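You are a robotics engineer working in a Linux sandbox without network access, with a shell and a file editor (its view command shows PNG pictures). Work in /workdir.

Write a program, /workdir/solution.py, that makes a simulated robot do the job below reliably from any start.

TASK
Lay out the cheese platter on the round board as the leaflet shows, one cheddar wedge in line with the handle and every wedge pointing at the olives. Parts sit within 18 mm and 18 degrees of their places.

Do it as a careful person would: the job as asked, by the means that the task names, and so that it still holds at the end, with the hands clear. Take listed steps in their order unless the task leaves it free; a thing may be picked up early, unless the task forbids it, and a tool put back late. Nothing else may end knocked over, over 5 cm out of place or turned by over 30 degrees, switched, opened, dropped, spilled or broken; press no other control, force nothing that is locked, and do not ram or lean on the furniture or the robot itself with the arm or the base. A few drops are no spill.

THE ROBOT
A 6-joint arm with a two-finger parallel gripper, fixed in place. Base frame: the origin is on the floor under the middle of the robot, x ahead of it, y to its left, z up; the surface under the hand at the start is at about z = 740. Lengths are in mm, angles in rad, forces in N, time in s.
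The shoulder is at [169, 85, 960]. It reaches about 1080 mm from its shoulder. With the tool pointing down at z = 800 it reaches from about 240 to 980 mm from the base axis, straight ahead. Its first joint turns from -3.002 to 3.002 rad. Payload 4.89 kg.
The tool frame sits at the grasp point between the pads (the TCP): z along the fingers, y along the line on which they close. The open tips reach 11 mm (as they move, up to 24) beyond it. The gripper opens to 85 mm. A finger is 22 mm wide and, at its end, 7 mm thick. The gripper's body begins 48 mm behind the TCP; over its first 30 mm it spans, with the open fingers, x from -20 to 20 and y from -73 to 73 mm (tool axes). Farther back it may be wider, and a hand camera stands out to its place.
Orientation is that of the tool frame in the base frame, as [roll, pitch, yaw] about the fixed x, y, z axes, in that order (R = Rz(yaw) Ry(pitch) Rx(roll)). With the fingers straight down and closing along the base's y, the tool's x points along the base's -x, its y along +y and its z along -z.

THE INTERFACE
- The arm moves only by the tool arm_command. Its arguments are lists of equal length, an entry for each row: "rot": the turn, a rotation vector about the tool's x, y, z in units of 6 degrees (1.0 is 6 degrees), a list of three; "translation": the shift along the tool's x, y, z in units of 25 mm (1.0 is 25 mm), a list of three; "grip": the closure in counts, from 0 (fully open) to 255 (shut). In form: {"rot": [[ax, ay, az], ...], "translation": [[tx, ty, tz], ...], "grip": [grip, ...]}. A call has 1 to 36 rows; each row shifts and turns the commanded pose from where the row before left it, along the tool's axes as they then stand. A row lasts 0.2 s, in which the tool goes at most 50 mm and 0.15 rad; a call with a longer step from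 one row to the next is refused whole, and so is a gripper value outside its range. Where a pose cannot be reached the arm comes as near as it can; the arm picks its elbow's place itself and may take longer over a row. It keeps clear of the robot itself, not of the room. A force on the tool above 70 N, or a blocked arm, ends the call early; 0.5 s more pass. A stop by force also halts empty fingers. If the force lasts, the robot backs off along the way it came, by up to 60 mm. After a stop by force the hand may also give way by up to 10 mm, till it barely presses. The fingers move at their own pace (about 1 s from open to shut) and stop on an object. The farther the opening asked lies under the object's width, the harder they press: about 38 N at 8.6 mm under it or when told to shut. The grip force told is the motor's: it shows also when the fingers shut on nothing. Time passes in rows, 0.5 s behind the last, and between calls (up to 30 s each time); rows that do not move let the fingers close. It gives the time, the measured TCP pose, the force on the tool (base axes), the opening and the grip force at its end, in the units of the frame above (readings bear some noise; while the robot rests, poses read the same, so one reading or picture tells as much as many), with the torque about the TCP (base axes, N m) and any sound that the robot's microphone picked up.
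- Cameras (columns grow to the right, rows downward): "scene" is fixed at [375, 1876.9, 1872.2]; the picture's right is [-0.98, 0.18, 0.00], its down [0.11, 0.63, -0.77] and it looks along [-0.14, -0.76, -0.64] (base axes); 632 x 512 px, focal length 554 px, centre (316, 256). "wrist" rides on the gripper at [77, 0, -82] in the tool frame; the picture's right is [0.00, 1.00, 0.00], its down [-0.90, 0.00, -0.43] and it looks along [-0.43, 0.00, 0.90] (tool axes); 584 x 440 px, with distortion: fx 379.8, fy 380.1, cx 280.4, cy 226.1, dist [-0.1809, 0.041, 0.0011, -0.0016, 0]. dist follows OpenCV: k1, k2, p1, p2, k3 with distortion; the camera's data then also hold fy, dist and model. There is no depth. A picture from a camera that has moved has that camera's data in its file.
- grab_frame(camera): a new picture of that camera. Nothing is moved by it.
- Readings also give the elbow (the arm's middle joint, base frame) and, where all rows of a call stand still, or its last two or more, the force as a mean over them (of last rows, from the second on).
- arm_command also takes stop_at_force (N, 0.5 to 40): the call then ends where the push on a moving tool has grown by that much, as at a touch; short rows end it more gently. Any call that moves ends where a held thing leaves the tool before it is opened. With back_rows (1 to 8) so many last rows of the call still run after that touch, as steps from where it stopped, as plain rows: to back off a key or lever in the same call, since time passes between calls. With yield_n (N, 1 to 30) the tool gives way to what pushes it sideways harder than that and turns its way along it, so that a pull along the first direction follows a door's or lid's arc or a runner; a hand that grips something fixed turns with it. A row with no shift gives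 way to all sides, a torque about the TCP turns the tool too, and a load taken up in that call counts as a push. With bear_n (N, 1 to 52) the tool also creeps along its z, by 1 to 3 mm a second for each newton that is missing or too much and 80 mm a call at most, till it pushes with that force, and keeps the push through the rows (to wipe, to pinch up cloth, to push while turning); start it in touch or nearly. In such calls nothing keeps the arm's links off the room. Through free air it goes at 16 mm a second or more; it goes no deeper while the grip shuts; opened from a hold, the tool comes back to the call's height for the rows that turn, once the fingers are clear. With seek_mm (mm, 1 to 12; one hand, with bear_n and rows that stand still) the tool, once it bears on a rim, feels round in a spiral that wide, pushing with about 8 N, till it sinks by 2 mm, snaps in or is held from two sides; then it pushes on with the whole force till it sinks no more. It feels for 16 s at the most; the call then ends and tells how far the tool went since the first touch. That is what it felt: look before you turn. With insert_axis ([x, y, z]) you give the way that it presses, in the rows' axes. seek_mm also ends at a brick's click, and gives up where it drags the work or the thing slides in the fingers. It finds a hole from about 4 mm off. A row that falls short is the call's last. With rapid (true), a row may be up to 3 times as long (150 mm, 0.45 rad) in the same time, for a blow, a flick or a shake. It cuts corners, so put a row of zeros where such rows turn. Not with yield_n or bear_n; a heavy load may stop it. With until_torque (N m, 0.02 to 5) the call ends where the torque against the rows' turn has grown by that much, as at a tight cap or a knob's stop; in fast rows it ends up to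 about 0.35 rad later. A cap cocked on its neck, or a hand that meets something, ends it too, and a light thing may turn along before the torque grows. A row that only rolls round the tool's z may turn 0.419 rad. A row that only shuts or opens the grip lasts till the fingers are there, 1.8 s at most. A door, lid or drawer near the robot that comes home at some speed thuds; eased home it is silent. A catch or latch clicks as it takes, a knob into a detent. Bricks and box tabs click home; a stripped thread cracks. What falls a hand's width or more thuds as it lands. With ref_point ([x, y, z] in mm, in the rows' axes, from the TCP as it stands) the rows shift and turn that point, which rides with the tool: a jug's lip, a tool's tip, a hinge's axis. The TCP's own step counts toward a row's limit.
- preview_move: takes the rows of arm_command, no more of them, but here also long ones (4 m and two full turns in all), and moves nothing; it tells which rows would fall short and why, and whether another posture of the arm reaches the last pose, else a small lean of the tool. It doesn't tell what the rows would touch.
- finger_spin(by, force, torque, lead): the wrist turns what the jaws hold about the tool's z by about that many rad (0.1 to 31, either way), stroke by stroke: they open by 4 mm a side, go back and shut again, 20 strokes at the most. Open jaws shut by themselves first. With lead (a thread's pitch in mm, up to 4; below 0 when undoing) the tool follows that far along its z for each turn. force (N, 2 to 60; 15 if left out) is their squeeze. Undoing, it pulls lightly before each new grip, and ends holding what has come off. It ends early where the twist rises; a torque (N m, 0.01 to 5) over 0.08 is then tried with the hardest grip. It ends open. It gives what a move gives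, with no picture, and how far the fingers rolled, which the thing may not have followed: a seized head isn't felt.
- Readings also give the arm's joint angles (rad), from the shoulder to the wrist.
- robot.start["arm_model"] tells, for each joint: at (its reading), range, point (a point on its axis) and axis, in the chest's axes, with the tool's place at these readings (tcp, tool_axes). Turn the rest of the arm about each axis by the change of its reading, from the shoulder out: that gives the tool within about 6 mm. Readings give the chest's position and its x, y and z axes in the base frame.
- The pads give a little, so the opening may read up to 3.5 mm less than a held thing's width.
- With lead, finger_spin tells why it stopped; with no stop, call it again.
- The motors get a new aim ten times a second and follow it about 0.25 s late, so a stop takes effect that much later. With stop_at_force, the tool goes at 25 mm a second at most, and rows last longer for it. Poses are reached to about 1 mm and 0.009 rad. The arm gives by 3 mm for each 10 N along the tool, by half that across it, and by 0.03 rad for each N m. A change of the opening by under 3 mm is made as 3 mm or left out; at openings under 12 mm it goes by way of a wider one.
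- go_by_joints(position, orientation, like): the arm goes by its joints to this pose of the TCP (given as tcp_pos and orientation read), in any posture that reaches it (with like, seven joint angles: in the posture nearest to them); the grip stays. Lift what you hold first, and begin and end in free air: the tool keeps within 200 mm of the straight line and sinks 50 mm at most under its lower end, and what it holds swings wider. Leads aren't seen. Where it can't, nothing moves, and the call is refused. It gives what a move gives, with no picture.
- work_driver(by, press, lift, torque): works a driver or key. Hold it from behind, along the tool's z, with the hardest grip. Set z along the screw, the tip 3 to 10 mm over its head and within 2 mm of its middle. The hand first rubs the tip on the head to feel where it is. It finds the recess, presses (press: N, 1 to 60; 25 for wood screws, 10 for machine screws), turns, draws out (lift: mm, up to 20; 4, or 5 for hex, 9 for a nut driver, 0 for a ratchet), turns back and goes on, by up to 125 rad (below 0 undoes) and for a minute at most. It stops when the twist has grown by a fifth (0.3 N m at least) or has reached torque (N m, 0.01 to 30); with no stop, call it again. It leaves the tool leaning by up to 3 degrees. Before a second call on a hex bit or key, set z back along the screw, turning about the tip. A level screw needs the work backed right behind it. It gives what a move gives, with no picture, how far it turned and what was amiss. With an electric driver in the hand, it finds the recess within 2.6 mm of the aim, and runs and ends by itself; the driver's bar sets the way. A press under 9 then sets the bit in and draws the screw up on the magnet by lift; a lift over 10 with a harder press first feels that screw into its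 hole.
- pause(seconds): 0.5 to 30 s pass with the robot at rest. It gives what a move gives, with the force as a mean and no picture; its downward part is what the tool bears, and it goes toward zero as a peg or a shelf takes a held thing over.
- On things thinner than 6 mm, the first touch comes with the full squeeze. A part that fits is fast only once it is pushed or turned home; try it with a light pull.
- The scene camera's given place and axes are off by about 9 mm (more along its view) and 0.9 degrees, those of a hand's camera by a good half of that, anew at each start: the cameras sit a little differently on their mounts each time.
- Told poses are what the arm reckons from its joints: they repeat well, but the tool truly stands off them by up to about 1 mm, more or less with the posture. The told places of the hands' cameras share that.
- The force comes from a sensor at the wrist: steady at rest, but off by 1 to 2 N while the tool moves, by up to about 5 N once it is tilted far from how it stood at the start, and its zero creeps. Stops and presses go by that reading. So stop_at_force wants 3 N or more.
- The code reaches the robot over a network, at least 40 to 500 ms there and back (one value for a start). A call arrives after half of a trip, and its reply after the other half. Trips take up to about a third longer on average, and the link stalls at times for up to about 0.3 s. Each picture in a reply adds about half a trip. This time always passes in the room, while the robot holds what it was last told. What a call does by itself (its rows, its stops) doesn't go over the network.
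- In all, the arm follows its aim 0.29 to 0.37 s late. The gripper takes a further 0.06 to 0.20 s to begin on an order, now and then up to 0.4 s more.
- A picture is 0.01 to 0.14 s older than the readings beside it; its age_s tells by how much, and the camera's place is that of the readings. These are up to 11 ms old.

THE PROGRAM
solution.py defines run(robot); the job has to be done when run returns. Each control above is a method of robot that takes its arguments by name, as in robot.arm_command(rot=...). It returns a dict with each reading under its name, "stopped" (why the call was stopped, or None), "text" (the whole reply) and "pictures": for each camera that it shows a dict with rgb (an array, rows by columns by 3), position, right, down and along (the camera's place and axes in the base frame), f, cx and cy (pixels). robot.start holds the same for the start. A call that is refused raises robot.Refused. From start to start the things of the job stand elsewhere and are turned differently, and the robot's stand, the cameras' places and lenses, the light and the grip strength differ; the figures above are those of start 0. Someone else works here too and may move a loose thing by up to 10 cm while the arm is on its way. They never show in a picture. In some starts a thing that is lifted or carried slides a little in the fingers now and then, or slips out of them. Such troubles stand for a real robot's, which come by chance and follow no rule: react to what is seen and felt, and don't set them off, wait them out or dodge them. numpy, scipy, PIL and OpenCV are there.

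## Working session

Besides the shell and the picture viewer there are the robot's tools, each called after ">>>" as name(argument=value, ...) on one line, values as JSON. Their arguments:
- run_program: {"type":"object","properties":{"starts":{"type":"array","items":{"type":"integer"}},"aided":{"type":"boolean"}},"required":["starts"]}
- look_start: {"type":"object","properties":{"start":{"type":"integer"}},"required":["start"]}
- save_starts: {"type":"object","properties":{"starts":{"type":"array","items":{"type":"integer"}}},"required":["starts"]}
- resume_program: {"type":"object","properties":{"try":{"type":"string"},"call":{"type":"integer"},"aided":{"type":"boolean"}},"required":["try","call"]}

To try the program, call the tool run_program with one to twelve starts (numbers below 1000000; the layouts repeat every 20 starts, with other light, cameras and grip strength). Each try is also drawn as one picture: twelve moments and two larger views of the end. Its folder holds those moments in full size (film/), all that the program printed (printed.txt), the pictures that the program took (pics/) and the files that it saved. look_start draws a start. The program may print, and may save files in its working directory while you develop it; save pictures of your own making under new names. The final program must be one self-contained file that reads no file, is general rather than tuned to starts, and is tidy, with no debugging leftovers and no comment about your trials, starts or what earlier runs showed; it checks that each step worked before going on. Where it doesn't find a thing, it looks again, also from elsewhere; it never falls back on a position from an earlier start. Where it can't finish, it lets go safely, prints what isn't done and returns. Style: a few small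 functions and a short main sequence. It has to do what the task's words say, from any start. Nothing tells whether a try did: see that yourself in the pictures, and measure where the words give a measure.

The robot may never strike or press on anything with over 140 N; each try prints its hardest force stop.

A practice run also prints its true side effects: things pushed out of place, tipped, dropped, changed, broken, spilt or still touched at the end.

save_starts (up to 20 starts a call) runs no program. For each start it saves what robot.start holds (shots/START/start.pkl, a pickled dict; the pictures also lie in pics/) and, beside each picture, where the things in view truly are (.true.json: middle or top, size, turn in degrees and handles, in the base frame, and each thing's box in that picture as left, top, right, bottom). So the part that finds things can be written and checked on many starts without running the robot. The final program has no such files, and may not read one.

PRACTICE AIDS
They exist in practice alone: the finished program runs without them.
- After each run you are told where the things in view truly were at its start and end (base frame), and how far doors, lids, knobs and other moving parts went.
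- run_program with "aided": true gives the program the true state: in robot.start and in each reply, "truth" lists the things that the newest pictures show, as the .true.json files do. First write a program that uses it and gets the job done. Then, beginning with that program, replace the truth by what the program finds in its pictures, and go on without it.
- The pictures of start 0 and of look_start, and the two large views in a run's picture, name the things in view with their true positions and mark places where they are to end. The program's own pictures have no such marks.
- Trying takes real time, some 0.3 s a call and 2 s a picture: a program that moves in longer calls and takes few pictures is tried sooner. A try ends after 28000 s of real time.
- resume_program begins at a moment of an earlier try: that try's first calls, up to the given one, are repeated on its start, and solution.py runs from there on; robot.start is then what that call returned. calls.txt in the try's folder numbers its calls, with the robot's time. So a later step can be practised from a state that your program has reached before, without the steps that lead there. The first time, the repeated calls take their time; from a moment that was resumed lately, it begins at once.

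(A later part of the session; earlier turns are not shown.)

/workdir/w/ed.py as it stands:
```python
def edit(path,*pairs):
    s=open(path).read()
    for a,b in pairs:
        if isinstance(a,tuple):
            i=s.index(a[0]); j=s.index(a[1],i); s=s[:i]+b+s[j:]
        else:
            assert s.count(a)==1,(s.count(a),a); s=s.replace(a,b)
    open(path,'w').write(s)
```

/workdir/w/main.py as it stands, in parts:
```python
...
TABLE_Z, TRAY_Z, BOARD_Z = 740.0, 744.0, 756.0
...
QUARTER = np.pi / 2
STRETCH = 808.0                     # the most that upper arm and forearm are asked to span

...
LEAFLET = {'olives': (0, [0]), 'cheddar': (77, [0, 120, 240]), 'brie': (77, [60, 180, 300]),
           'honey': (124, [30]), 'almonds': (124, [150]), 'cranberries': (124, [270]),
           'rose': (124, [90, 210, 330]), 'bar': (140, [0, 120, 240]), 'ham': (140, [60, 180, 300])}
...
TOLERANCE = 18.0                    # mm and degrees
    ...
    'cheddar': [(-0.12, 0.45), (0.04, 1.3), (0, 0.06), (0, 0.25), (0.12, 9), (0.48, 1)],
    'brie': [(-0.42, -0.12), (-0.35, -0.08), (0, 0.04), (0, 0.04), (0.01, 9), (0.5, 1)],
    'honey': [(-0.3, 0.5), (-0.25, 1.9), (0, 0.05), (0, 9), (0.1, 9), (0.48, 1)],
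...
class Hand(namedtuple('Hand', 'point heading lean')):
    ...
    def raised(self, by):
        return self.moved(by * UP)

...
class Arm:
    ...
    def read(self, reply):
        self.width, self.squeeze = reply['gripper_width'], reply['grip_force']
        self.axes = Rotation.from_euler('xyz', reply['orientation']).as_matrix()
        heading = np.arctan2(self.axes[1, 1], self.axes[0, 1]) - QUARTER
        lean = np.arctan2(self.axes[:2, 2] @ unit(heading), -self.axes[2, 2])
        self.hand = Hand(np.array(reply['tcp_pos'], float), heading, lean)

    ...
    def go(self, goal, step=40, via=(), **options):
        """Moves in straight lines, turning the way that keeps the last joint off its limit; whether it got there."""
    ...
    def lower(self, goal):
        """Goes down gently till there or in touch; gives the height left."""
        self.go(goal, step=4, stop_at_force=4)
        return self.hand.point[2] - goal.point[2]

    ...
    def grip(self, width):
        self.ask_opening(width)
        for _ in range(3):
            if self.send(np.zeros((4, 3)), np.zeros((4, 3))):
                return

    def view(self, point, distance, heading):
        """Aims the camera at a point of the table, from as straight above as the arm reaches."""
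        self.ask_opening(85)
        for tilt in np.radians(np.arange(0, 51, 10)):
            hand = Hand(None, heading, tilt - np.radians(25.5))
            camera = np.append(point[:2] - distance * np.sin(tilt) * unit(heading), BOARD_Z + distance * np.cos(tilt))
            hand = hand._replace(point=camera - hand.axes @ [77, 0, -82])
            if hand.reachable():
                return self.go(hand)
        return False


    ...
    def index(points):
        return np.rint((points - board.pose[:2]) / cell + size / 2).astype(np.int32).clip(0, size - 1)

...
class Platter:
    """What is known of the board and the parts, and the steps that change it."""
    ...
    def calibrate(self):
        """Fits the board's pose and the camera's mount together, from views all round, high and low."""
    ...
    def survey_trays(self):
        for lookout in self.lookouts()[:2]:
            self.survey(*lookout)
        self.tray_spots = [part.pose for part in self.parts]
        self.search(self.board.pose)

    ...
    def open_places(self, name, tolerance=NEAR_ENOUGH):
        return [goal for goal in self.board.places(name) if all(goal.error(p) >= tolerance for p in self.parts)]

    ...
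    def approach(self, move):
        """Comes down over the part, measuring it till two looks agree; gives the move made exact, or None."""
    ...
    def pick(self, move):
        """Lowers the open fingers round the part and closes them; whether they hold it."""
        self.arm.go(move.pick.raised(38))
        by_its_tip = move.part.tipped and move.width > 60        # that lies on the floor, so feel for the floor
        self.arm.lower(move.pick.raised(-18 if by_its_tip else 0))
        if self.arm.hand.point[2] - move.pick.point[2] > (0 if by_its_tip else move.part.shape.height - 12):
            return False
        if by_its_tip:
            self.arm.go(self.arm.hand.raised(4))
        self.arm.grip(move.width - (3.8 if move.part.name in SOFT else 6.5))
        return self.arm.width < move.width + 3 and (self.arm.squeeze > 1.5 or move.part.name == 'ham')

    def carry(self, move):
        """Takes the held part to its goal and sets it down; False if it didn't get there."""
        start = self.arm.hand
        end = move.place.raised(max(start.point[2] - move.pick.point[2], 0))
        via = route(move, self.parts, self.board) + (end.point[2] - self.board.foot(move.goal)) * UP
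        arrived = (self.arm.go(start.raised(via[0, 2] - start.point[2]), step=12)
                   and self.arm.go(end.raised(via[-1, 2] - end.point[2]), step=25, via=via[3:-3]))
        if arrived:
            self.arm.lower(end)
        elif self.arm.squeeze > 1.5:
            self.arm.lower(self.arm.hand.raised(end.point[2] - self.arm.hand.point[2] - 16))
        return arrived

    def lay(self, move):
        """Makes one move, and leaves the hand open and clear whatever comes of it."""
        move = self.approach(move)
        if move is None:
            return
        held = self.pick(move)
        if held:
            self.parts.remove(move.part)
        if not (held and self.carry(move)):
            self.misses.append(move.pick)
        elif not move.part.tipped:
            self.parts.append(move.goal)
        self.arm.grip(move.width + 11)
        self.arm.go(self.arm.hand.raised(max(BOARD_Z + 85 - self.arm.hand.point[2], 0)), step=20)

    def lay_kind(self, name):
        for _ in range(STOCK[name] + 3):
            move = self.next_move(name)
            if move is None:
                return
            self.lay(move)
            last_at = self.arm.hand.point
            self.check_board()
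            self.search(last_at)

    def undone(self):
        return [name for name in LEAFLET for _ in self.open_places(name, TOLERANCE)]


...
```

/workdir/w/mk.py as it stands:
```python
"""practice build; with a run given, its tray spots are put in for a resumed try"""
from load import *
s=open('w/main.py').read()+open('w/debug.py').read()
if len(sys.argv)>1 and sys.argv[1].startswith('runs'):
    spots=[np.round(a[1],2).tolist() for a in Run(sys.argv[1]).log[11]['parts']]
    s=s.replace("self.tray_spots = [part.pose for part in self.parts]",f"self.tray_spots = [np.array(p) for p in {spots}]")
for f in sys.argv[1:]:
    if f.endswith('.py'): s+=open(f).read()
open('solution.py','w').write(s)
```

View /workdir/w/a.png

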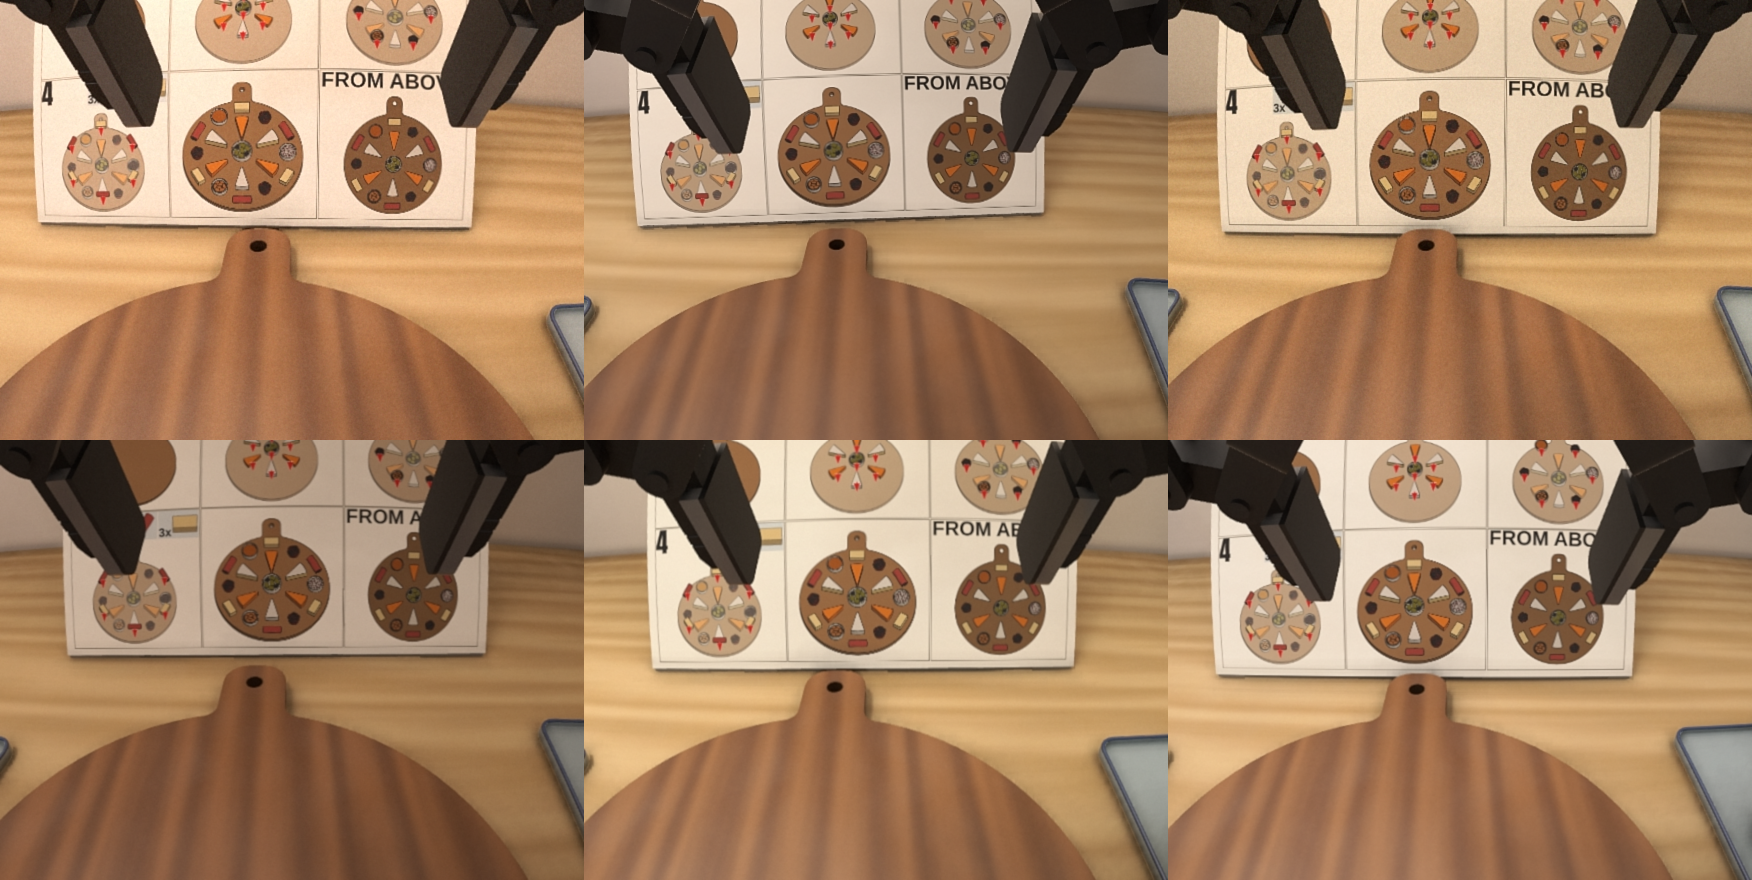

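```bash
cd /workdir; export OMP_NUM_THREADS=1 OPENBLAS_NUM_THREADS=1; python - <<'E'
import sys; sys.path.insert(0,'w')
from ed import edit
edit('w/main.py',
("""    def view(self, point, distance, heading):""",'''    def rise_to(self, z):
        self.go(self.hand.raised(max(z - self.hand.point[2], 0)), step=20)

    def set_down(self):
        """Lowers what the fingers still hold till it touches."""
        if self.squeeze > HOLDING:
            self.lower(self.hand.raised(TABLE_Z + 15 - self.hand.point[2]))

    def let_go(self, width):
        """Opens a little beyond that width and lifts the fingers clear."""
        self.grip(width + 11)
        self.rise_to(BOARD_Z + 85)

    def view(self, point, distance, heading):'''),
("STRETCH = 808.0 ","HOLDING = 1.5                       # N; a lesser grip force means empty fingers\nSTRETCH = 808.0 "),
("(self.arm.squeeze > 1.5 or move.part.name == 'ham')","(self.arm.squeeze > HOLDING or move.part.name == 'ham')"),
("""        elif self.arm.squeeze > 1.5:
            self.arm.lower(self.arm.hand.raised(end.point[2] - self.arm.hand.point[2] - 16))
""","""        else:
            self.arm.set_down()
"""),
(("    def lay(self, move):","    def lay_kind"),'''    def lay(self, rough):
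        """Makes one move, and leaves the hand open and clear whatever comes of it."""
        move = self.approach(rough)
        if move is None:
            self.misses.append(rough.pick)
            return
        held = self.pick(move)
        if held:
            self.parts.remove(move.part)
        if not (held and self.carry(move)):
            self.misses.append(move.pick)
        elif not move.part.tipped:
            self.parts.append(move.goal)
        self.arm.let_go(move.width)

'''),
("""    'brie': [(-0.42, -0.12), (-0.35, -0.08), (0, 0.04), (0, 0.04), (0.01, 9), (0.5, 1)],""","""    'brie': [(-0.42, -0.12), (-0.35, -0.08), (0, 0.04), (0, 0.04), (0.01, 9), (0.48, 1)],"""),
)
s=open('w/main.py').read()
i=s.index('    def undone(self):')
s=s[:i]+'''    def lay_all(self):
        """Lays the kinds in the leaflet's order, and goes back to any that has come out of place."""
        rounds = Counter()
        while due := [name for name in LEAFLET if self.open_places(name) and rounds[name] < 3]:
            rounds[due[0]] += 1
            self.lay_kind(due[0])

    def undone(self):
        return [name for name in LEAFLET for _ in self.open_places(name, TOLERANCE)]


def run(robot):
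    platter = Platter(robot)
    try:
        platter.arm.rise_to(1150)
        platter.calibrate()
        platter.survey_trays()
        platter.lay_all()
    except (Stuck, robot.Refused) as trouble:
        platter.arm.set_down()
        platter.arm.let_go(platter.arm.width)
        print('Stopped early:', trouble)
    undone = platter.undone() if platter.board else list(LEAFLET)
    print('Not in place: ' + ', '.join(undone) if undone else 'The platter is laid out.')
'''
open('w/main.py','w').write(s)
E
awk 'length>120{print FILENAME": "FNR}' w/main.py; python w/mk.py && wc -l solution.py && grep -c let_go solution.py
```

```text
955 solution.py
3
```

>>> run_program(starts=[43,45,46,47,48,50,52,53,55,56], aided=true)

```text
start 43: the program ran to its end; ended at 629 s after 310 calls; force stops 0; side effects: none; picture: runs/031_start43/film.png
truly, at the start (base frame, mm): round board middle [770.0, -205.0, 748.0], turned -135.0 degrees; small olive bowl middle [585.0, -491.0, 761.0], turned -133.0 degrees; thick cheddar wedge middle [1085.0, 58.0, 754.0], turned -43.0 degrees; thick brie wedge middle [1013.0, 124.0, 755.0], turned -40.0 degrees; cranberry cheese bar middle [943.0, 189.0, 753.0], turned -128.0 degrees; ham roll middle [475.0, -289.0, 753.0], turned -136.0 degrees; honey pot middle [590.0, -395.0, 758.0], turned -133.0 degrees; salami rose middle [529.0, -339.0, 756.0], turned -133.0 degrees; thick cheddar wedge middle [1035.0, 3.0, 754.0], turned -39.0 degrees; thick brie wedge middle [963.0, 70.0, 755.0], turned -43.0 degrees; cranberry cheese bar middle [893.0, 134.0, 753.0], turned -132.0 degrees; ham roll middle [425.0, -343.0, 753.0], turned -133.0 degrees; almond pot middle [531.0, -441.0, 758.0], turned -133.0 degrees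; salami rose middle [479.0, -393.0, 756.0], turned -83.0 degrees; thick cheddar wedge middle [985.0, -51.0, 754.0], turned -35.0 degrees; thick brie wedge middle [913.0, 15.0, 755.0], turned -46.0 degrees
truly, at the end (base frame, mm): round board middle [770.0, -205.0, 748.0], turned -135.0 degrees; small olive bowl middle [751.0, -183.0, 773.0], turned -103.0 degrees; thick cheddar wedge middle [676.0, -203.0, 766.0], turned -163.0 degrees; thick brie wedge middle [697.0, -128.0, 767.0], turned 135.0 degrees; cranberry cheese bar middle [851.0, -283.0, 765.0], turned -45.0 degrees; ham roll middle [655.0, -87.0, 765.0], turned -45.0 degrees; honey pot middle [870.0, -216.0, 770.0], turned -133.0 degrees; salami rose middle [630.0, -152.0, 768.0], turned -178.0 degrees; thick cheddar wedge middle [772.0, -109.0, 766.0], turned 75.0 degrees; thick brie wedge middle [731.0, -259.0, 767.0], turned -105.0 degrees; cranberry cheese bar middle [616.0, -220.0, 765.0], turned -165.0 degrees; ham roll middle [714.0, -321.0, 765.0], turned -105.0 degrees; almond pot middle [719.0, -64.0, 770.0], turned -42.0 degrees; salami rose middle [784.0, -304.0, 768.0], turned -22.0 degrees; thick cheddar wedge middle [806.0, -240.0, 766.0], turned -45.0 degrees; thick brie wedge middle [824.0, -164.0, 767.0], turned 15.0 degrees
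The platter is laid out.
 0 events
time 629.3 cpu 91 pics 78 worst [('ham', 2.8), ('cheddar', 2.2), ('bar', 2.0)]

start 45: the program ran to its end; ended at 618 s after 289 calls; force stops 0; side effects: none; picture: runs/031_start45/film.png
truly, at the start (base frame, mm): round board middle [664.0, -240.0, 748.0], turned -135.0 degrees; small olive bowl middle [484.0, -521.0, 761.0], turned -136.0 degrees; thick cheddar wedge middle [991.0, -13.0, 754.0], turned -54.0 degrees; thick brie wedge middle [933.0, 67.0, 755.0], turned -51.0 degrees; cranberry cheese bar middle [878.0, 144.0, 753.0], turned -139.0 degrees; ham roll middle [384.0, -313.0, 753.0], turned -139.0 degrees; honey pot middle [494.0, -425.0, 758.0], turned -136.0 degrees; salami rose middle [436.0, -366.0, 756.0], turned -136.0 degrees; thick cheddar wedge middle [931.0, -56.0, 754.0], turned -50.0 degrees; thick brie wedge middle [873.0, 24.0, 755.0], turned -54.0 degrees; cranberry cheese bar middle [818.0, 101.0, 753.0], turned -143.0 degrees; ham roll middle [331.0, -365.0, 753.0], turned -136.0 degrees; almond pot middle [433.0, -469.0, 758.0], turned -136.0 degrees; salami rose middle [383.0, -418.0, 756.0], turned -86.0 degrees; thick cheddar wedge middle [871.0, -99.0, 754.0], turned -46.0 degrees; thick brie wedge middle [813.0, -20.0, 755.0], turned -57.0 degrees
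truly, at the end (base frame, mm): round board middle [664.0, -240.0, 748.0], turned -135.0 degrees; small olive bowl middle [645.0, -222.0, 773.0], turned -107.0 degrees; thick cheddar wedge middle [572.0, -240.0, 766.0], turned -164.0 degrees; thick brie wedge middle [625.0, -293.0, 767.0], turned -104.0 degrees; cranberry cheese bar middle [743.0, -321.0, 765.0], turned -45.0 degrees; ham roll middle [548.0, -122.0, 765.0], turned -45.0 degrees; honey pot middle [766.0, -253.0, 770.0], turned -156.0 degrees; salami rose middle [523.0, -188.0, 768.0], turned -90.0 degrees; thick cheddar wedge middle [665.0, -147.0, 766.0], turned 74.0 degrees; thick brie wedge middle [592.0, -167.0, 767.0], turned 135.0 degrees; cranberry cheese bar middle [510.0, -256.0, 765.0], turned -165.0 degrees; ham roll middle [608.0, -357.0, 765.0], turned -105.0 degrees; almond pot middle [611.0, -102.0, 770.0], turned -44.0 degrees; salami rose middle [676.0, -341.0, 768.0], turned -25.0 degrees; thick cheddar wedge middle [699.0, -275.0, 766.0], turned -45.0 degrees; thick brie wedge middle [719.0, -201.0, 767.0], turned 14.0 degrees
The platter is laid out.
 0 events
time 617.1 cpu 58 pics 68 worst [('ham', 3.2), ('cheddar', 2.9), ('ham', 2.7)]

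start 46: the program ran to its end; ended at 668 s after 298 calls; force stops 0; side effects: none; picture: runs/031_start46/film.png
truly, at the start (base frame, mm): round board middle [569.0, -193.0, 748.0], turned -135.0 degrees; small olive bowl middle [362.0, -483.0, 761.0], turned -134.0 degrees; thick cheddar wedge middle [882.0, 33.0, 754.0], turned -46.0 degrees; thick brie wedge middle [814.0, 104.0, 755.0], turned -43.0 degrees; cranberry cheese bar middle [748.0, 172.0, 753.0], turned -131.0 degrees; ham roll middle [258.0, -278.0, 753.0], turned -137.0 degrees; honey pot middle [371.0, -388.0, 758.0], turned -134.0 degrees; salami rose middle [311.0, -330.0, 756.0], turned -134.0 degrees; thick cheddar wedge middle [829.0, -18.0, 754.0], turned -42.0 degrees; thick brie wedge middle [761.0, 53.0, 755.0], turned -46.0 degrees; cranberry cheese bar middle [695.0, 121.0, 753.0], turned -135.0 degrees; ham roll middle [207.0, -331.0, 753.0], turned -134.0 degrees; almond pot middle [310.0, -432.0, 758.0], turned -134.0 degrees; salami rose middle [260.0, -383.0, 756.0], turned -84.0 degrees; thick cheddar wedge middle [775.0, -69.0, 754.0], turned -38.0 degrees; thick brie wedge middle [707.0, 1.0, 755.0], turned -49.0 degrees
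truly, at the end (base frame, mm): round board middle [569.0, -193.0, 748.0], turned -135.0 degrees; small olive bowl middle [550.0, -172.0, 773.0], turned -88.0 degrees; thick cheddar wedge middle [474.0, -192.0, 766.0], turned -164.0 degrees; thick brie wedge middle [495.0, -116.0, 767.0], turned 136.0 degrees; cranberry cheese bar middle [585.0, -34.0, 765.0], turned 75.0 degrees; ham roll middle [453.0, -74.0, 765.0], turned -45.0 degrees; honey pot middle [670.0, -203.0, 770.0], turned -149.0 degrees; salami rose middle [583.0, -291.0, 768.0], turned -59.0 degrees; thick cheddar wedge middle [569.0, -93.0, 766.0], turned 75.0 degrees; thick brie wedge middle [531.0, -248.0, 767.0], turned -105.0 degrees; cranberry cheese bar middle [649.0, -270.0, 765.0], turned -45.0 degrees; ham roll middle [514.0, -309.0, 765.0], turned -105.0 degrees; almond pot middle [518.0, -52.0, 770.0], turned -42.0 degrees; salami rose middle [433.0, -142.0, 768.0], turned -104.0 degrees; thick cheddar wedge middle [605.0, -226.0, 766.0], turned -44.0 degrees; thick brie wedge middle [624.0, -151.0, 767.0], turned 16.0 degrees
The platter is laid out.
 371.0 #43 TRUTH moved salami rose [311.0, -330.0, 756.0] [346.0, -377.0, 756.0] -133.0 0
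 371.0 #43 LOST at hover rose [ 312.1 -328.4    0. ]
 375.1 #44 TRUTH moved salami rose [346.0, -377.0, 756.0] [364.0, -401.0, 756.0] -134.0 0
 375.1 #44 CHECK oli1 che3 bri3 hon1 alm1 cra1 ros2 bar3 ham3 worst ('cheddar', 4.9) 4 events
time 667.3 cpu 64 pics 72 worst [('cheddar', 5.6), ('rose', 3.3), ('ham', 3.3)]

start 47: the program ran to its end; ended at 709 s after 307 calls; force stops 0; side effects: none; picture: runs/031_start47/film.png
truly, at the start (base frame, mm): round board middle [664.0, -169.0, 748.0], turned -135.0 degrees; small olive bowl middle [487.0, -462.0, 761.0], turned -135.0 degrees; thick cheddar wedge middle [993.0, 69.0, 754.0], turned -51.0 degrees; thick brie wedge middle [931.0, 144.0, 755.0], turned -48.0 degrees; cranberry cheese bar middle [871.0, 218.0, 753.0], turned -136.0 degrees; ham roll middle [387.0, -255.0, 753.0], turned -138.0 degrees; honey pot middle [497.0, -367.0, 758.0], turned -135.0 degrees; salami rose middle [439.0, -307.0, 756.0], turned -135.0 degrees; thick cheddar wedge middle [936.0, 22.0, 754.0], turned -47.0 degrees; thick brie wedge middle [874.0, 98.0, 755.0], turned -51.0 degrees; cranberry cheese bar middle [814.0, 171.0, 753.0], turned -140.0 degrees; ham roll middle [334.0, -307.0, 753.0], turned -135.0 degrees; almond pot middle [436.0, -410.0, 758.0], turned -135.0 degrees; salami rose middle [386.0, -359.0, 756.0], turned -85.0 degrees; thick cheddar wedge middle [879.0, -25.0, 754.0], turned -43.0 degrees; thick brie wedge middle [817.0, 51.0, 755.0], turned -54.0 degrees
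truly, at the end (base frame, mm): round board middle [664.0, -169.0, 748.0], turned -135.0 degrees; small olive bowl middle [643.0, -149.0, 773.0], turned -107.0 degrees; thick cheddar wedge middle [572.0, -170.0, 766.0], turned -165.0 degrees; thick brie wedge middle [624.0, -223.0, 767.0], turned -105.0 degrees; cranberry cheese bar middle [744.0, -249.0, 765.0], turned -45.0 degrees; ham roll middle [544.0, -51.0, 765.0], turned -45.0 degrees; honey pot middle [762.0, -181.0, 770.0], turned -60.0 degrees; salami rose middle [521.0, -118.0, 768.0], turned -90.0 degrees; thick cheddar wedge middle [664.0, -76.0, 766.0], turned 74.0 degrees; thick brie wedge middle [591.0, -97.0, 767.0], turned 134.0 degrees; cranberry cheese bar middle [509.0, -186.0, 765.0], turned -165.0 degrees; ham roll middle [609.0, -284.0, 765.0], turned -105.0 degrees; almond pot middle [611.0, -31.0, 770.0], turned -44.0 degrees; salami rose middle [674.0, -270.0, 768.0], turned -25.0 degrees; thick cheddar wedge middle [698.0, -204.0, 766.0], turned -44.0 degrees; thick brie wedge middle [719.0, -129.0, 767.0], turned 15.0 degrees
The platter is laid out.
 292.9 #36 LOST at hover honey [ 497.6 -368.3    0. ]
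 367.6 #44 LOST at hover cranberries [ 392.9 -471.8    0. ]
 372.6 #45 CHECK oli1 che3 bri3 hon1 alm1 cra0 ros3 bar3 ham3 worst ('cheddar', 3.1) 3 events
time 708.5 cpu 77 pics 76 worst [('brie', 4.5), ('rose', 4.1), ('cheddar', 3.2)]

start 48: the program ran to its end; ended at 603 s after 292 calls; force stops 0; side effects: none; picture: runs/031_start48/film.png
truly, at the start (base frame, mm): round board middle [489.0, 250.0, 748.0], turned -90.0 degrees; small olive bowl middle [562.0, -56.0, 761.0], turned -82.0 degrees; thick cheddar wedge middle [535.0, 654.0, 754.0], turned -2.0 degrees; thick brie wedge middle [438.0, 657.0, 755.0], turned 1.0 degrees; cranberry cheese bar middle [343.0, 659.0, 753.0], turned -87.0 degrees; ham roll middle [335.0, -15.0, 753.0], turned -85.0 degrees; honey pot middle [490.0, 8.0, 758.0], turned -82.0 degrees; salami rose middle [408.0, -4.0, 756.0], turned -82.0 degrees; thick cheddar wedge middle [533.0, 580.0, 754.0], turned 2.0 degrees; thick brie wedge middle [435.0, 583.0, 755.0], turned -2.0 degrees; cranberry cheese bar middle [341.0, 585.0, 753.0], turned -91.0 degrees; ham roll middle [346.0, -88.0, 753.0], turned -82.0 degrees; almond pot middle [489.0, -67.0, 758.0], turned -82.0 degrees; salami rose middle [419.0, -77.0, 756.0], turned -32.0 degrees; thick cheddar wedge middle [531.0, 506.0, 754.0], turned 6.0 degrees; thick brie wedge middle [433.0, 509.0, 755.0], turned -5.0 degrees
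truly, at the end (base frame, mm): round board middle [489.0, 250.0, 748.0], turned -90.0 degrees; small olive bowl middle [461.0, 252.0, 773.0], turned -52.0 degrees; thick cheddar wedge middle [420.0, 183.0, 766.0], turned -120.0 degrees; thick brie wedge middle [499.0, 184.0, 767.0], turned -60.0 degrees; cranberry cheese bar middle [390.0, 130.0, 765.0], turned -120.0 degrees; ham roll middle [320.0, 251.0, 765.0], turned 0.0 degrees; honey pot middle [568.0, 312.0, 770.0], turned -96.0 degrees; salami rose middle [354.0, 187.0, 768.0], turned -96.0 degrees; thick cheddar wedge middle [421.0, 319.0, 766.0], turned 120.0 degrees; thick brie wedge middle [382.0, 252.0, 767.0], turned -179.0 degrees; cranberry cheese bar middle [391.0, 371.0, 765.0], turned -60.0 degrees; ham roll middle [532.0, 127.0, 765.0], turned -60.0 degrees; almond pot middle [354.0, 314.0, 770.0], turned 6.0 degrees; salami rose middle [569.0, 190.0, 768.0], turned 43.0 degrees; thick cheddar wedge middle [538.0, 252.0, 766.0], turned 1.0 degrees; thick brie wedge middle [499.0, 319.0, 767.0], turned 61.0 degrees
The platter is laid out.
 0 events
time 602.1 cpu 60 pics 69 worst [('ham', 3.3), ('cheddar', 2.9), ('cheddar', 2.5)]

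start 50: the program ran to its end; ended at 601 s after 297 calls; force stops 0; side effects: none; picture: runs/031_start50/film.png
truly, at the start (base frame, mm): round board middle [700.0, -205.0, 748.0], turned -135.0 degrees; small olive bowl middle [519.0, -477.0, 761.0], turned -125.0 degrees; thick cheddar wedge middle [1022.0, 60.0, 754.0], turned -39.0 degrees; thick brie wedge middle [946.0, 122.0, 755.0], turned -36.0 degrees; cranberry cheese bar middle [872.0, 181.0, 753.0], turned -124.0 degrees; ham roll middle [384.0, -291.0, 753.0], turned -128.0 degrees; honey pot middle [513.0, -382.0, 758.0], turned -125.0 degrees; salami rose middle [445.0, -334.0, 756.0], turned -125.0 degrees; thick cheddar wedge middle [975.0, 2.0, 754.0], turned -35.0 degrees; thick brie wedge middle [899.0, 64.0, 755.0], turned -39.0 degrees; cranberry cheese bar middle [826.0, 124.0, 753.0], turned -128.0 degrees; ham roll middle [342.0, -351.0, 753.0], turned -125.0 degrees; almond pot middle [460.0, -435.0, 758.0], turned -125.0 degrees; salami rose middle [402.0, -394.0, 756.0], turned -75.0 degrees; thick cheddar wedge middle [929.0, -55.0, 754.0], turned -31.0 degrees; thick brie wedge middle [853.0, 7.0, 755.0], turned -42.0 degrees
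truly, at the end (base frame, mm): round board middle [700.0, -205.0, 748.0], turned -135.0 degrees; small olive bowl middle [680.0, -184.0, 773.0], turned -94.0 degrees; thick cheddar wedge middle [606.0, -204.0, 766.0], turned -166.0 degrees; thick brie wedge middle [627.0, -131.0, 767.0], turned 135.0 degrees; cranberry cheese bar middle [778.0, -284.0, 765.0], turned -45.0 degrees; ham roll middle [645.0, -320.0, 765.0], turned -105.0 degrees; honey pot middle [801.0, -216.0, 770.0], turned -139.0 degrees; salami rose middle [559.0, -152.0, 768.0], turned -81.0 degrees; thick cheddar wedge middle [701.0, -111.0, 766.0], turned 76.0 degrees; thick brie wedge middle [661.0, -257.0, 767.0], turned -105.0 degrees; cranberry cheese bar middle [545.0, -219.0, 765.0], turned -165.0 degrees; ham roll middle [582.0, -87.0, 765.0], turned -45.0 degrees; almond pot middle [647.0, -65.0, 770.0], turned -50.0 degrees; salami rose middle [713.0, -304.0, 768.0], turned -15.0 degrees; thick cheddar wedge middle [736.0, -239.0, 766.0], turned -44.0 degrees; thick brie wedge middle [753.0, -165.0, 767.0], turned 15.0 degrees
The platter is laid out.
 129.2 #22 TRUTH moved thick cheddar wedge [1022.0, 60.0, 754.0] [971.0, 14.0, 754.0] -29.0 0
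 129.2 #22 LOST at hover cheddar [1022.1   61.9    5.6]
 135.1 #23 TRUTH moved thick cheddar wedge [971.0, 14.0, 754.0] [960.0, 4.0, 754.0] -28.0 0
 135.1 #23 CHECK oli1 che2 bri3 hon1 alm1 cra1 ros3 bar3 ham3 worst ('cheddar', 1.7) 4 events
time 600.8 cpu 79 pics 72 worst [('ham', 2.5), ('bar', 2.4), ('ham', 2.3)]

start 52: the program ran to its end; ended at 598 s after 290 calls; force stops 0; side effects: none; picture: runs/031_start52/film.png
truly, at the start (base frame, mm): round board middle [700.0, -134.0, 748.0], turned -135.0 degrees; small olive bowl middle [507.0, -411.0, 761.0], turned -137.0 degrees; thick cheddar wedge middle [1038.0, 128.0, 754.0], turned -39.0 degrees; thick brie wedge middle [962.0, 190.0, 755.0], turned -36.0 degrees; cranberry cheese bar middle [888.0, 249.0, 753.0], turned -124.0 degrees; ham roll middle [414.0, -201.0, 753.0], turned -140.0 degrees; honey pot middle [520.0, -316.0, 758.0], turned -137.0 degrees; salami rose middle [464.0, -255.0, 756.0], turned -137.0 degrees; thick cheddar wedge middle [992.0, 71.0, 754.0], turned -35.0 degrees; thick brie wedge middle [915.0, 132.0, 755.0], turned -39.0 degrees; cranberry cheese bar middle [841.0, 192.0, 753.0], turned -128.0 degrees; ham roll middle [360.0, -251.0, 753.0], turned -137.0 degrees; almond pot middle [458.0, -357.0, 758.0], turned -137.0 degrees; salami rose middle [410.0, -305.0, 756.0], turned -87.0 degrees; thick cheddar wedge middle [945.0, 13.0, 754.0], turned -31.0 degrees; thick brie wedge middle [869.0, 74.0, 755.0], turned -42.0 degrees
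truly, at the end (base frame, mm): round board middle [700.0, -134.0, 748.0], turned -135.0 degrees; small olive bowl middle [679.0, -114.0, 773.0], turned -108.0 degrees; thick cheddar wedge middle [607.0, -135.0, 766.0], turned -165.0 degrees; thick brie wedge middle [627.0, -61.0, 767.0], turned 136.0 degrees; cranberry cheese bar middle [779.0, -214.0, 765.0], turned 135.0 degrees; ham roll middle [581.0, -15.0, 765.0], turned 135.0 degrees; honey pot middle [800.0, -148.0, 770.0], turned -137.0 degrees; salami rose middle [561.0, -82.0, 768.0], turned -108.0 degrees; thick cheddar wedge middle [701.0, -41.0, 766.0], turned 75.0 degrees; thick brie wedge middle [661.0, -188.0, 767.0], turned -104.0 degrees; cranberry cheese bar middle [546.0, -150.0, 765.0], turned -165.0 degrees; ham roll middle [644.0, -252.0, 765.0], turned -105.0 degrees; almond pot middle [648.0, 4.0, 770.0], turned -47.0 degrees; salami rose middle [711.0, -235.0, 768.0], turned -28.0 degrees; thick cheddar wedge middle [735.0, -169.0, 766.0], turned -44.0 degrees; thick brie wedge middle [753.0, -94.0, 767.0], turned 14.0 degrees
The platter is laid out.
 0 events
time 597.5 cpu 74 pics 68 worst [('ham', 3.2), ('brie', 2.9), ('cheddar', 2.6)]

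start 53: the program ran to its end; ended at 635 s after 291 calls; force stops 0; side effects: none; picture: runs/031_start53/film.png
truly, at the start (base frame, mm): round board middle [594.0, -169.0, 748.0], turned -135.0 degrees; small olive bowl middle [398.0, -448.0, 761.0], turned -133.0 degrees; thick cheddar wedge middle [915.0, 92.0, 754.0], turned -42.0 degrees; thick brie wedge middle [842.0, 158.0, 755.0], turned -39.0 degrees; cranberry cheese bar middle [772.0, 222.0, 753.0], turned -127.0 degrees; ham roll middle [290.0, -244.0, 753.0], turned -136.0 degrees; honey pot middle [404.0, -352.0, 758.0], turned -133.0 degrees; salami rose middle [344.0, -295.0, 756.0], turned -133.0 degrees; thick cheddar wedge middle [865.0, 37.0, 754.0], turned -38.0 degrees; thick brie wedge middle [792.0, 103.0, 755.0], turned -42.0 degrees; cranberry cheese bar middle [722.0, 167.0, 753.0], turned -131.0 degrees; ham roll middle [239.0, -298.0, 753.0], turned -133.0 degrees; almond pot middle [345.0, -398.0, 758.0], turned -133.0 degrees; salami rose middle [293.0, -349.0, 756.0], turned -83.0 degrees; thick cheddar wedge middle [815.0, -18.0, 754.0], turned -34.0 degrees; thick brie wedge middle [743.0, 48.0, 755.0], turned -45.0 degrees
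truly, at the end (base frame, mm): round board middle [594.0, -169.0, 748.0], turned -135.0 degrees; small olive bowl middle [574.0, -149.0, 773.0], turned -104.0 degrees; thick cheddar wedge middle [500.0, -168.0, 766.0], turned -165.0 degrees; thick brie wedge middle [519.0, -94.0, 767.0], turned 135.0 degrees; cranberry cheese bar middle [673.0, -248.0, 765.0], turned -45.0 degrees; ham roll middle [476.0, -51.0, 765.0], turned -45.0 degrees; honey pot middle [695.0, -181.0, 770.0], turned -59.0 degrees; salami rose middle [454.0, -115.0, 768.0], turned -164.0 degrees; thick cheddar wedge middle [594.0, -74.0, 766.0], turned 76.0 degrees; thick brie wedge middle [555.0, -220.0, 767.0], turned -105.0 degrees; cranberry cheese bar middle [439.0, -184.0, 765.0], turned -165.0 degrees; ham roll middle [537.0, -286.0, 765.0], turned -105.0 degrees; almond pot middle [541.0, -28.0, 770.0], turned -43.0 degrees; salami rose middle [606.0, -268.0, 768.0], turned -85.0 degrees; thick cheddar wedge middle [627.0, -202.0, 766.0], turned -45.0 degrees; thick brie wedge middle [649.0, -128.0, 767.0], turned 15.0 degrees
The platter is laid out.
 0 events
time 634.5 cpu 66 pics 68 worst [('brie', 4.0), ('cheddar', 2.1), ('bar', 1.9)]

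start 55: the program ran to its end; ended at 772 s after 370 calls; force stops 0; side effects: none; picture: runs/031_start55/film.png
truly, at the start (base frame, mm): round board middle [664.0, -169.0, 748.0], turned -135.0 degrees; small olive bowl middle [464.0, -469.0, 761.0], turned -143.0 degrees; thick cheddar wedge middle [986.0, 67.0, 754.0], turned -48.0 degrees; thick brie wedge middle [921.0, 140.0, 755.0], turned -45.0 degrees; cranberry cheese bar middle [858.0, 211.0, 753.0], turned -133.0 degrees; ham roll middle [393.0, -250.0, 753.0], turned -146.0 degrees; honey pot middle [487.0, -376.0, 758.0], turned -143.0 degrees; salami rose middle [437.0, -310.0, 756.0], turned -143.0 degrees; thick cheddar wedge middle [931.0, 18.0, 754.0], turned -44.0 degrees; thick brie wedge middle [866.0, 91.0, 755.0], turned -48.0 degrees; cranberry cheese bar middle [803.0, 162.0, 753.0], turned -137.0 degrees; ham roll middle [334.0, -294.0, 753.0], turned -143.0 degrees; almond pot middle [420.0, -411.0, 758.0], turned -143.0 degrees; salami rose middle [378.0, -354.0, 756.0], turned -93.0 degrees; thick cheddar wedge middle [875.0, -31.0, 754.0], turned -40.0 degrees; thick brie wedge middle [810.0, 42.0, 755.0], turned -51.0 degrees
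truly, at the end (base frame, mm): round board middle [664.0, -169.0, 748.0], turned -135.0 degrees; small olive bowl middle [644.0, -150.0, 773.0], turned -94.0 degrees; thick cheddar wedge middle [572.0, -171.0, 766.0], turned -164.0 degrees; thick brie wedge middle [624.0, -229.0, 767.0], turned -105.0 degrees; cranberry cheese bar middle [743.0, -250.0, 765.0], turned -45.0 degrees; ham roll middle [545.0, -51.0, 765.0], turned 135.0 degrees; honey pot middle [766.0, -182.0, 770.0], turned 141.0 degrees; salami rose middle [523.0, -118.0, 768.0], turned -98.0 degrees; thick cheddar wedge middle [665.0, -78.0, 766.0], turned 75.0 degrees; thick brie wedge middle [591.0, -98.0, 767.0], turned 136.0 degrees; cranberry cheese bar middle [509.0, -185.0, 765.0], turned -165.0 degrees; ham roll middle [609.0, -287.0, 765.0], turned -105.0 degrees; almond pot middle [612.0, -31.0, 770.0], turned -40.0 degrees; salami rose middle [676.0, -272.0, 768.0], turned -34.0 degrees; thick cheddar wedge middle [700.0, -204.0, 766.0], turned -45.0 degrees; thick brie wedge middle [722.0, -129.0, 767.0], turned 15.0 degrees
The platter is laid out.
  49.9 #13 TRUTH moved small olive bowl [464.0, -469.0, 761.0] [488.0, -436.0, 761.0] -142.0 0
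  49.9 #13 LOST at hover olives [ 464.4 -470.9    0. ]
  53.8 #14 CHECK oli0 che3 bri3 hon1 alm1 cra1 ros3 bar3 ham3 worst None
  83.8 #17 CARRY False [-156.1 -285.9   22.2] 46.8 0.2
 233.5 #33 CARRY False [30.9 56.5 21.9] 23.2 0.0
 238.9 #34 CHECK oli1 che3 bri2 hon1 alm1 cra1 ros3 bar3 ham3 worst ('cheddar', 4.3) 11 events
time 772.2 cpu 137 pics 95 worst [('brie', 5.8), ('brie', 5.8), ('cheddar', 4.7)]

start 56: the program ran to its end; ended at 1137 s after 476 calls; force stops 0; side effects: rosette brie0 broken; picture: runs/031_start56/film.png
truly, at the start (base frame, mm): round board middle [594.0, -240.0, 748.0], turned -135.0 degrees; small olive bowl middle [399.0, -532.0, 761.0], turned -142.0 degrees; thick cheddar wedge middle [903.0, -1.0, 754.0], turned -43.0 degrees; thick brie wedge middle [831.0, 65.0, 755.0], turned -40.0 degrees; cranberry cheese bar middle [761.0, 130.0, 753.0], turned -128.0 degrees; ham roll middle [322.0, -315.0, 753.0], turned -145.0 degrees; honey pot middle [420.0, -438.0, 758.0], turned -142.0 degrees; salami rose middle [368.0, -373.0, 756.0], turned -142.0 degrees; thick cheddar wedge middle [853.0, -55.0, 754.0], turned -39.0 degrees; thick brie wedge middle [781.0, 11.0, 755.0], turned -43.0 degrees; cranberry cheese bar middle [711.0, 75.0, 753.0], turned -132.0 degrees; ham roll middle [264.0, -361.0, 753.0], turned -142.0 degrees; almond pot middle [354.0, -475.0, 758.0], turned -142.0 degrees; salami rose middle [310.0, -419.0, 756.0], turned -92.0 degrees; thick cheddar wedge middle [803.0, -110.0, 754.0], turned -35.0 degrees; thick brie wedge middle [731.0, -44.0, 755.0], turned -46.0 degrees
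truly, at the end (base frame, mm): round board middle [594.0, -240.0, 748.0], turned -135.0 degrees; small olive bowl middle [574.0, -218.0, 773.0], turned -96.0 degrees; thick cheddar wedge middle [497.0, -238.0, 766.0], turned -166.0 degrees; thick brie wedge middle [842.0, 76.0, 755.0], turned -39.0 degrees; cranberry cheese bar middle [438.0, -255.0, 765.0], turned -165.0 degrees; ham roll middle [475.0, -120.0, 765.0], turned -45.0 degrees; honey pot middle [694.0, -250.0, 770.0], turned -51.0 degrees; salami rose middle [454.0, -187.0, 768.0], turned -126.0 degrees; thick cheddar wedge middle [594.0, -142.0, 766.0], turned 76.0 degrees; thick brie wedge middle [553.0, -292.0, 767.0], turned -105.0 degrees; cranberry cheese bar middle [610.0, -81.0, 765.0], turned 75.0 degrees; ham roll middle [536.0, -355.0, 765.0], turned -105.0 degrees; almond pot middle [543.0, -99.0, 770.0], turned -83.0 degrees; salami rose middle [605.0, -338.0, 768.0], turned -91.0 degrees; thick cheddar wedge middle [627.0, -273.0, 766.0], turned -45.0 degrees; thick brie wedge middle [649.0, -197.0, 767.0], turned 15.0 degrees
Not in place: brie
 163.8 #22 CARRY False [  7.7 -13.2  23. ] 19.2 0.4
 172.7 #23 CHECK oli1 che3 bri3 hon1 alm1 cra1 ros3 bar3 ham3 worst ('cheddar', 65.1)
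 252.8 #31 CARRY False [218.1 135.8  22.8] 23.9 0.0
 259.4 #32 CHECK oli1 che3 bri2 hon1 alm1 cra1 ros3 bar3 ham3 worst ('cheddar', 4.1)
 281.9 #35 TIPPED brie [795.6 -95.4 333. ] d [0.  0.8 0. ] fit 0.68 perch 0.0 cost 0.2 w 61.0 lean 0 636
 370.2 #42 PICK failed brie [ 0.1 -0.3 -0.5] 23.9 0.7 19 events
time 1136.1 cpu 134 pics 120 worst [('cheddar', 3.9), ('bar', 3.8), ('ham', 3.6)]
```

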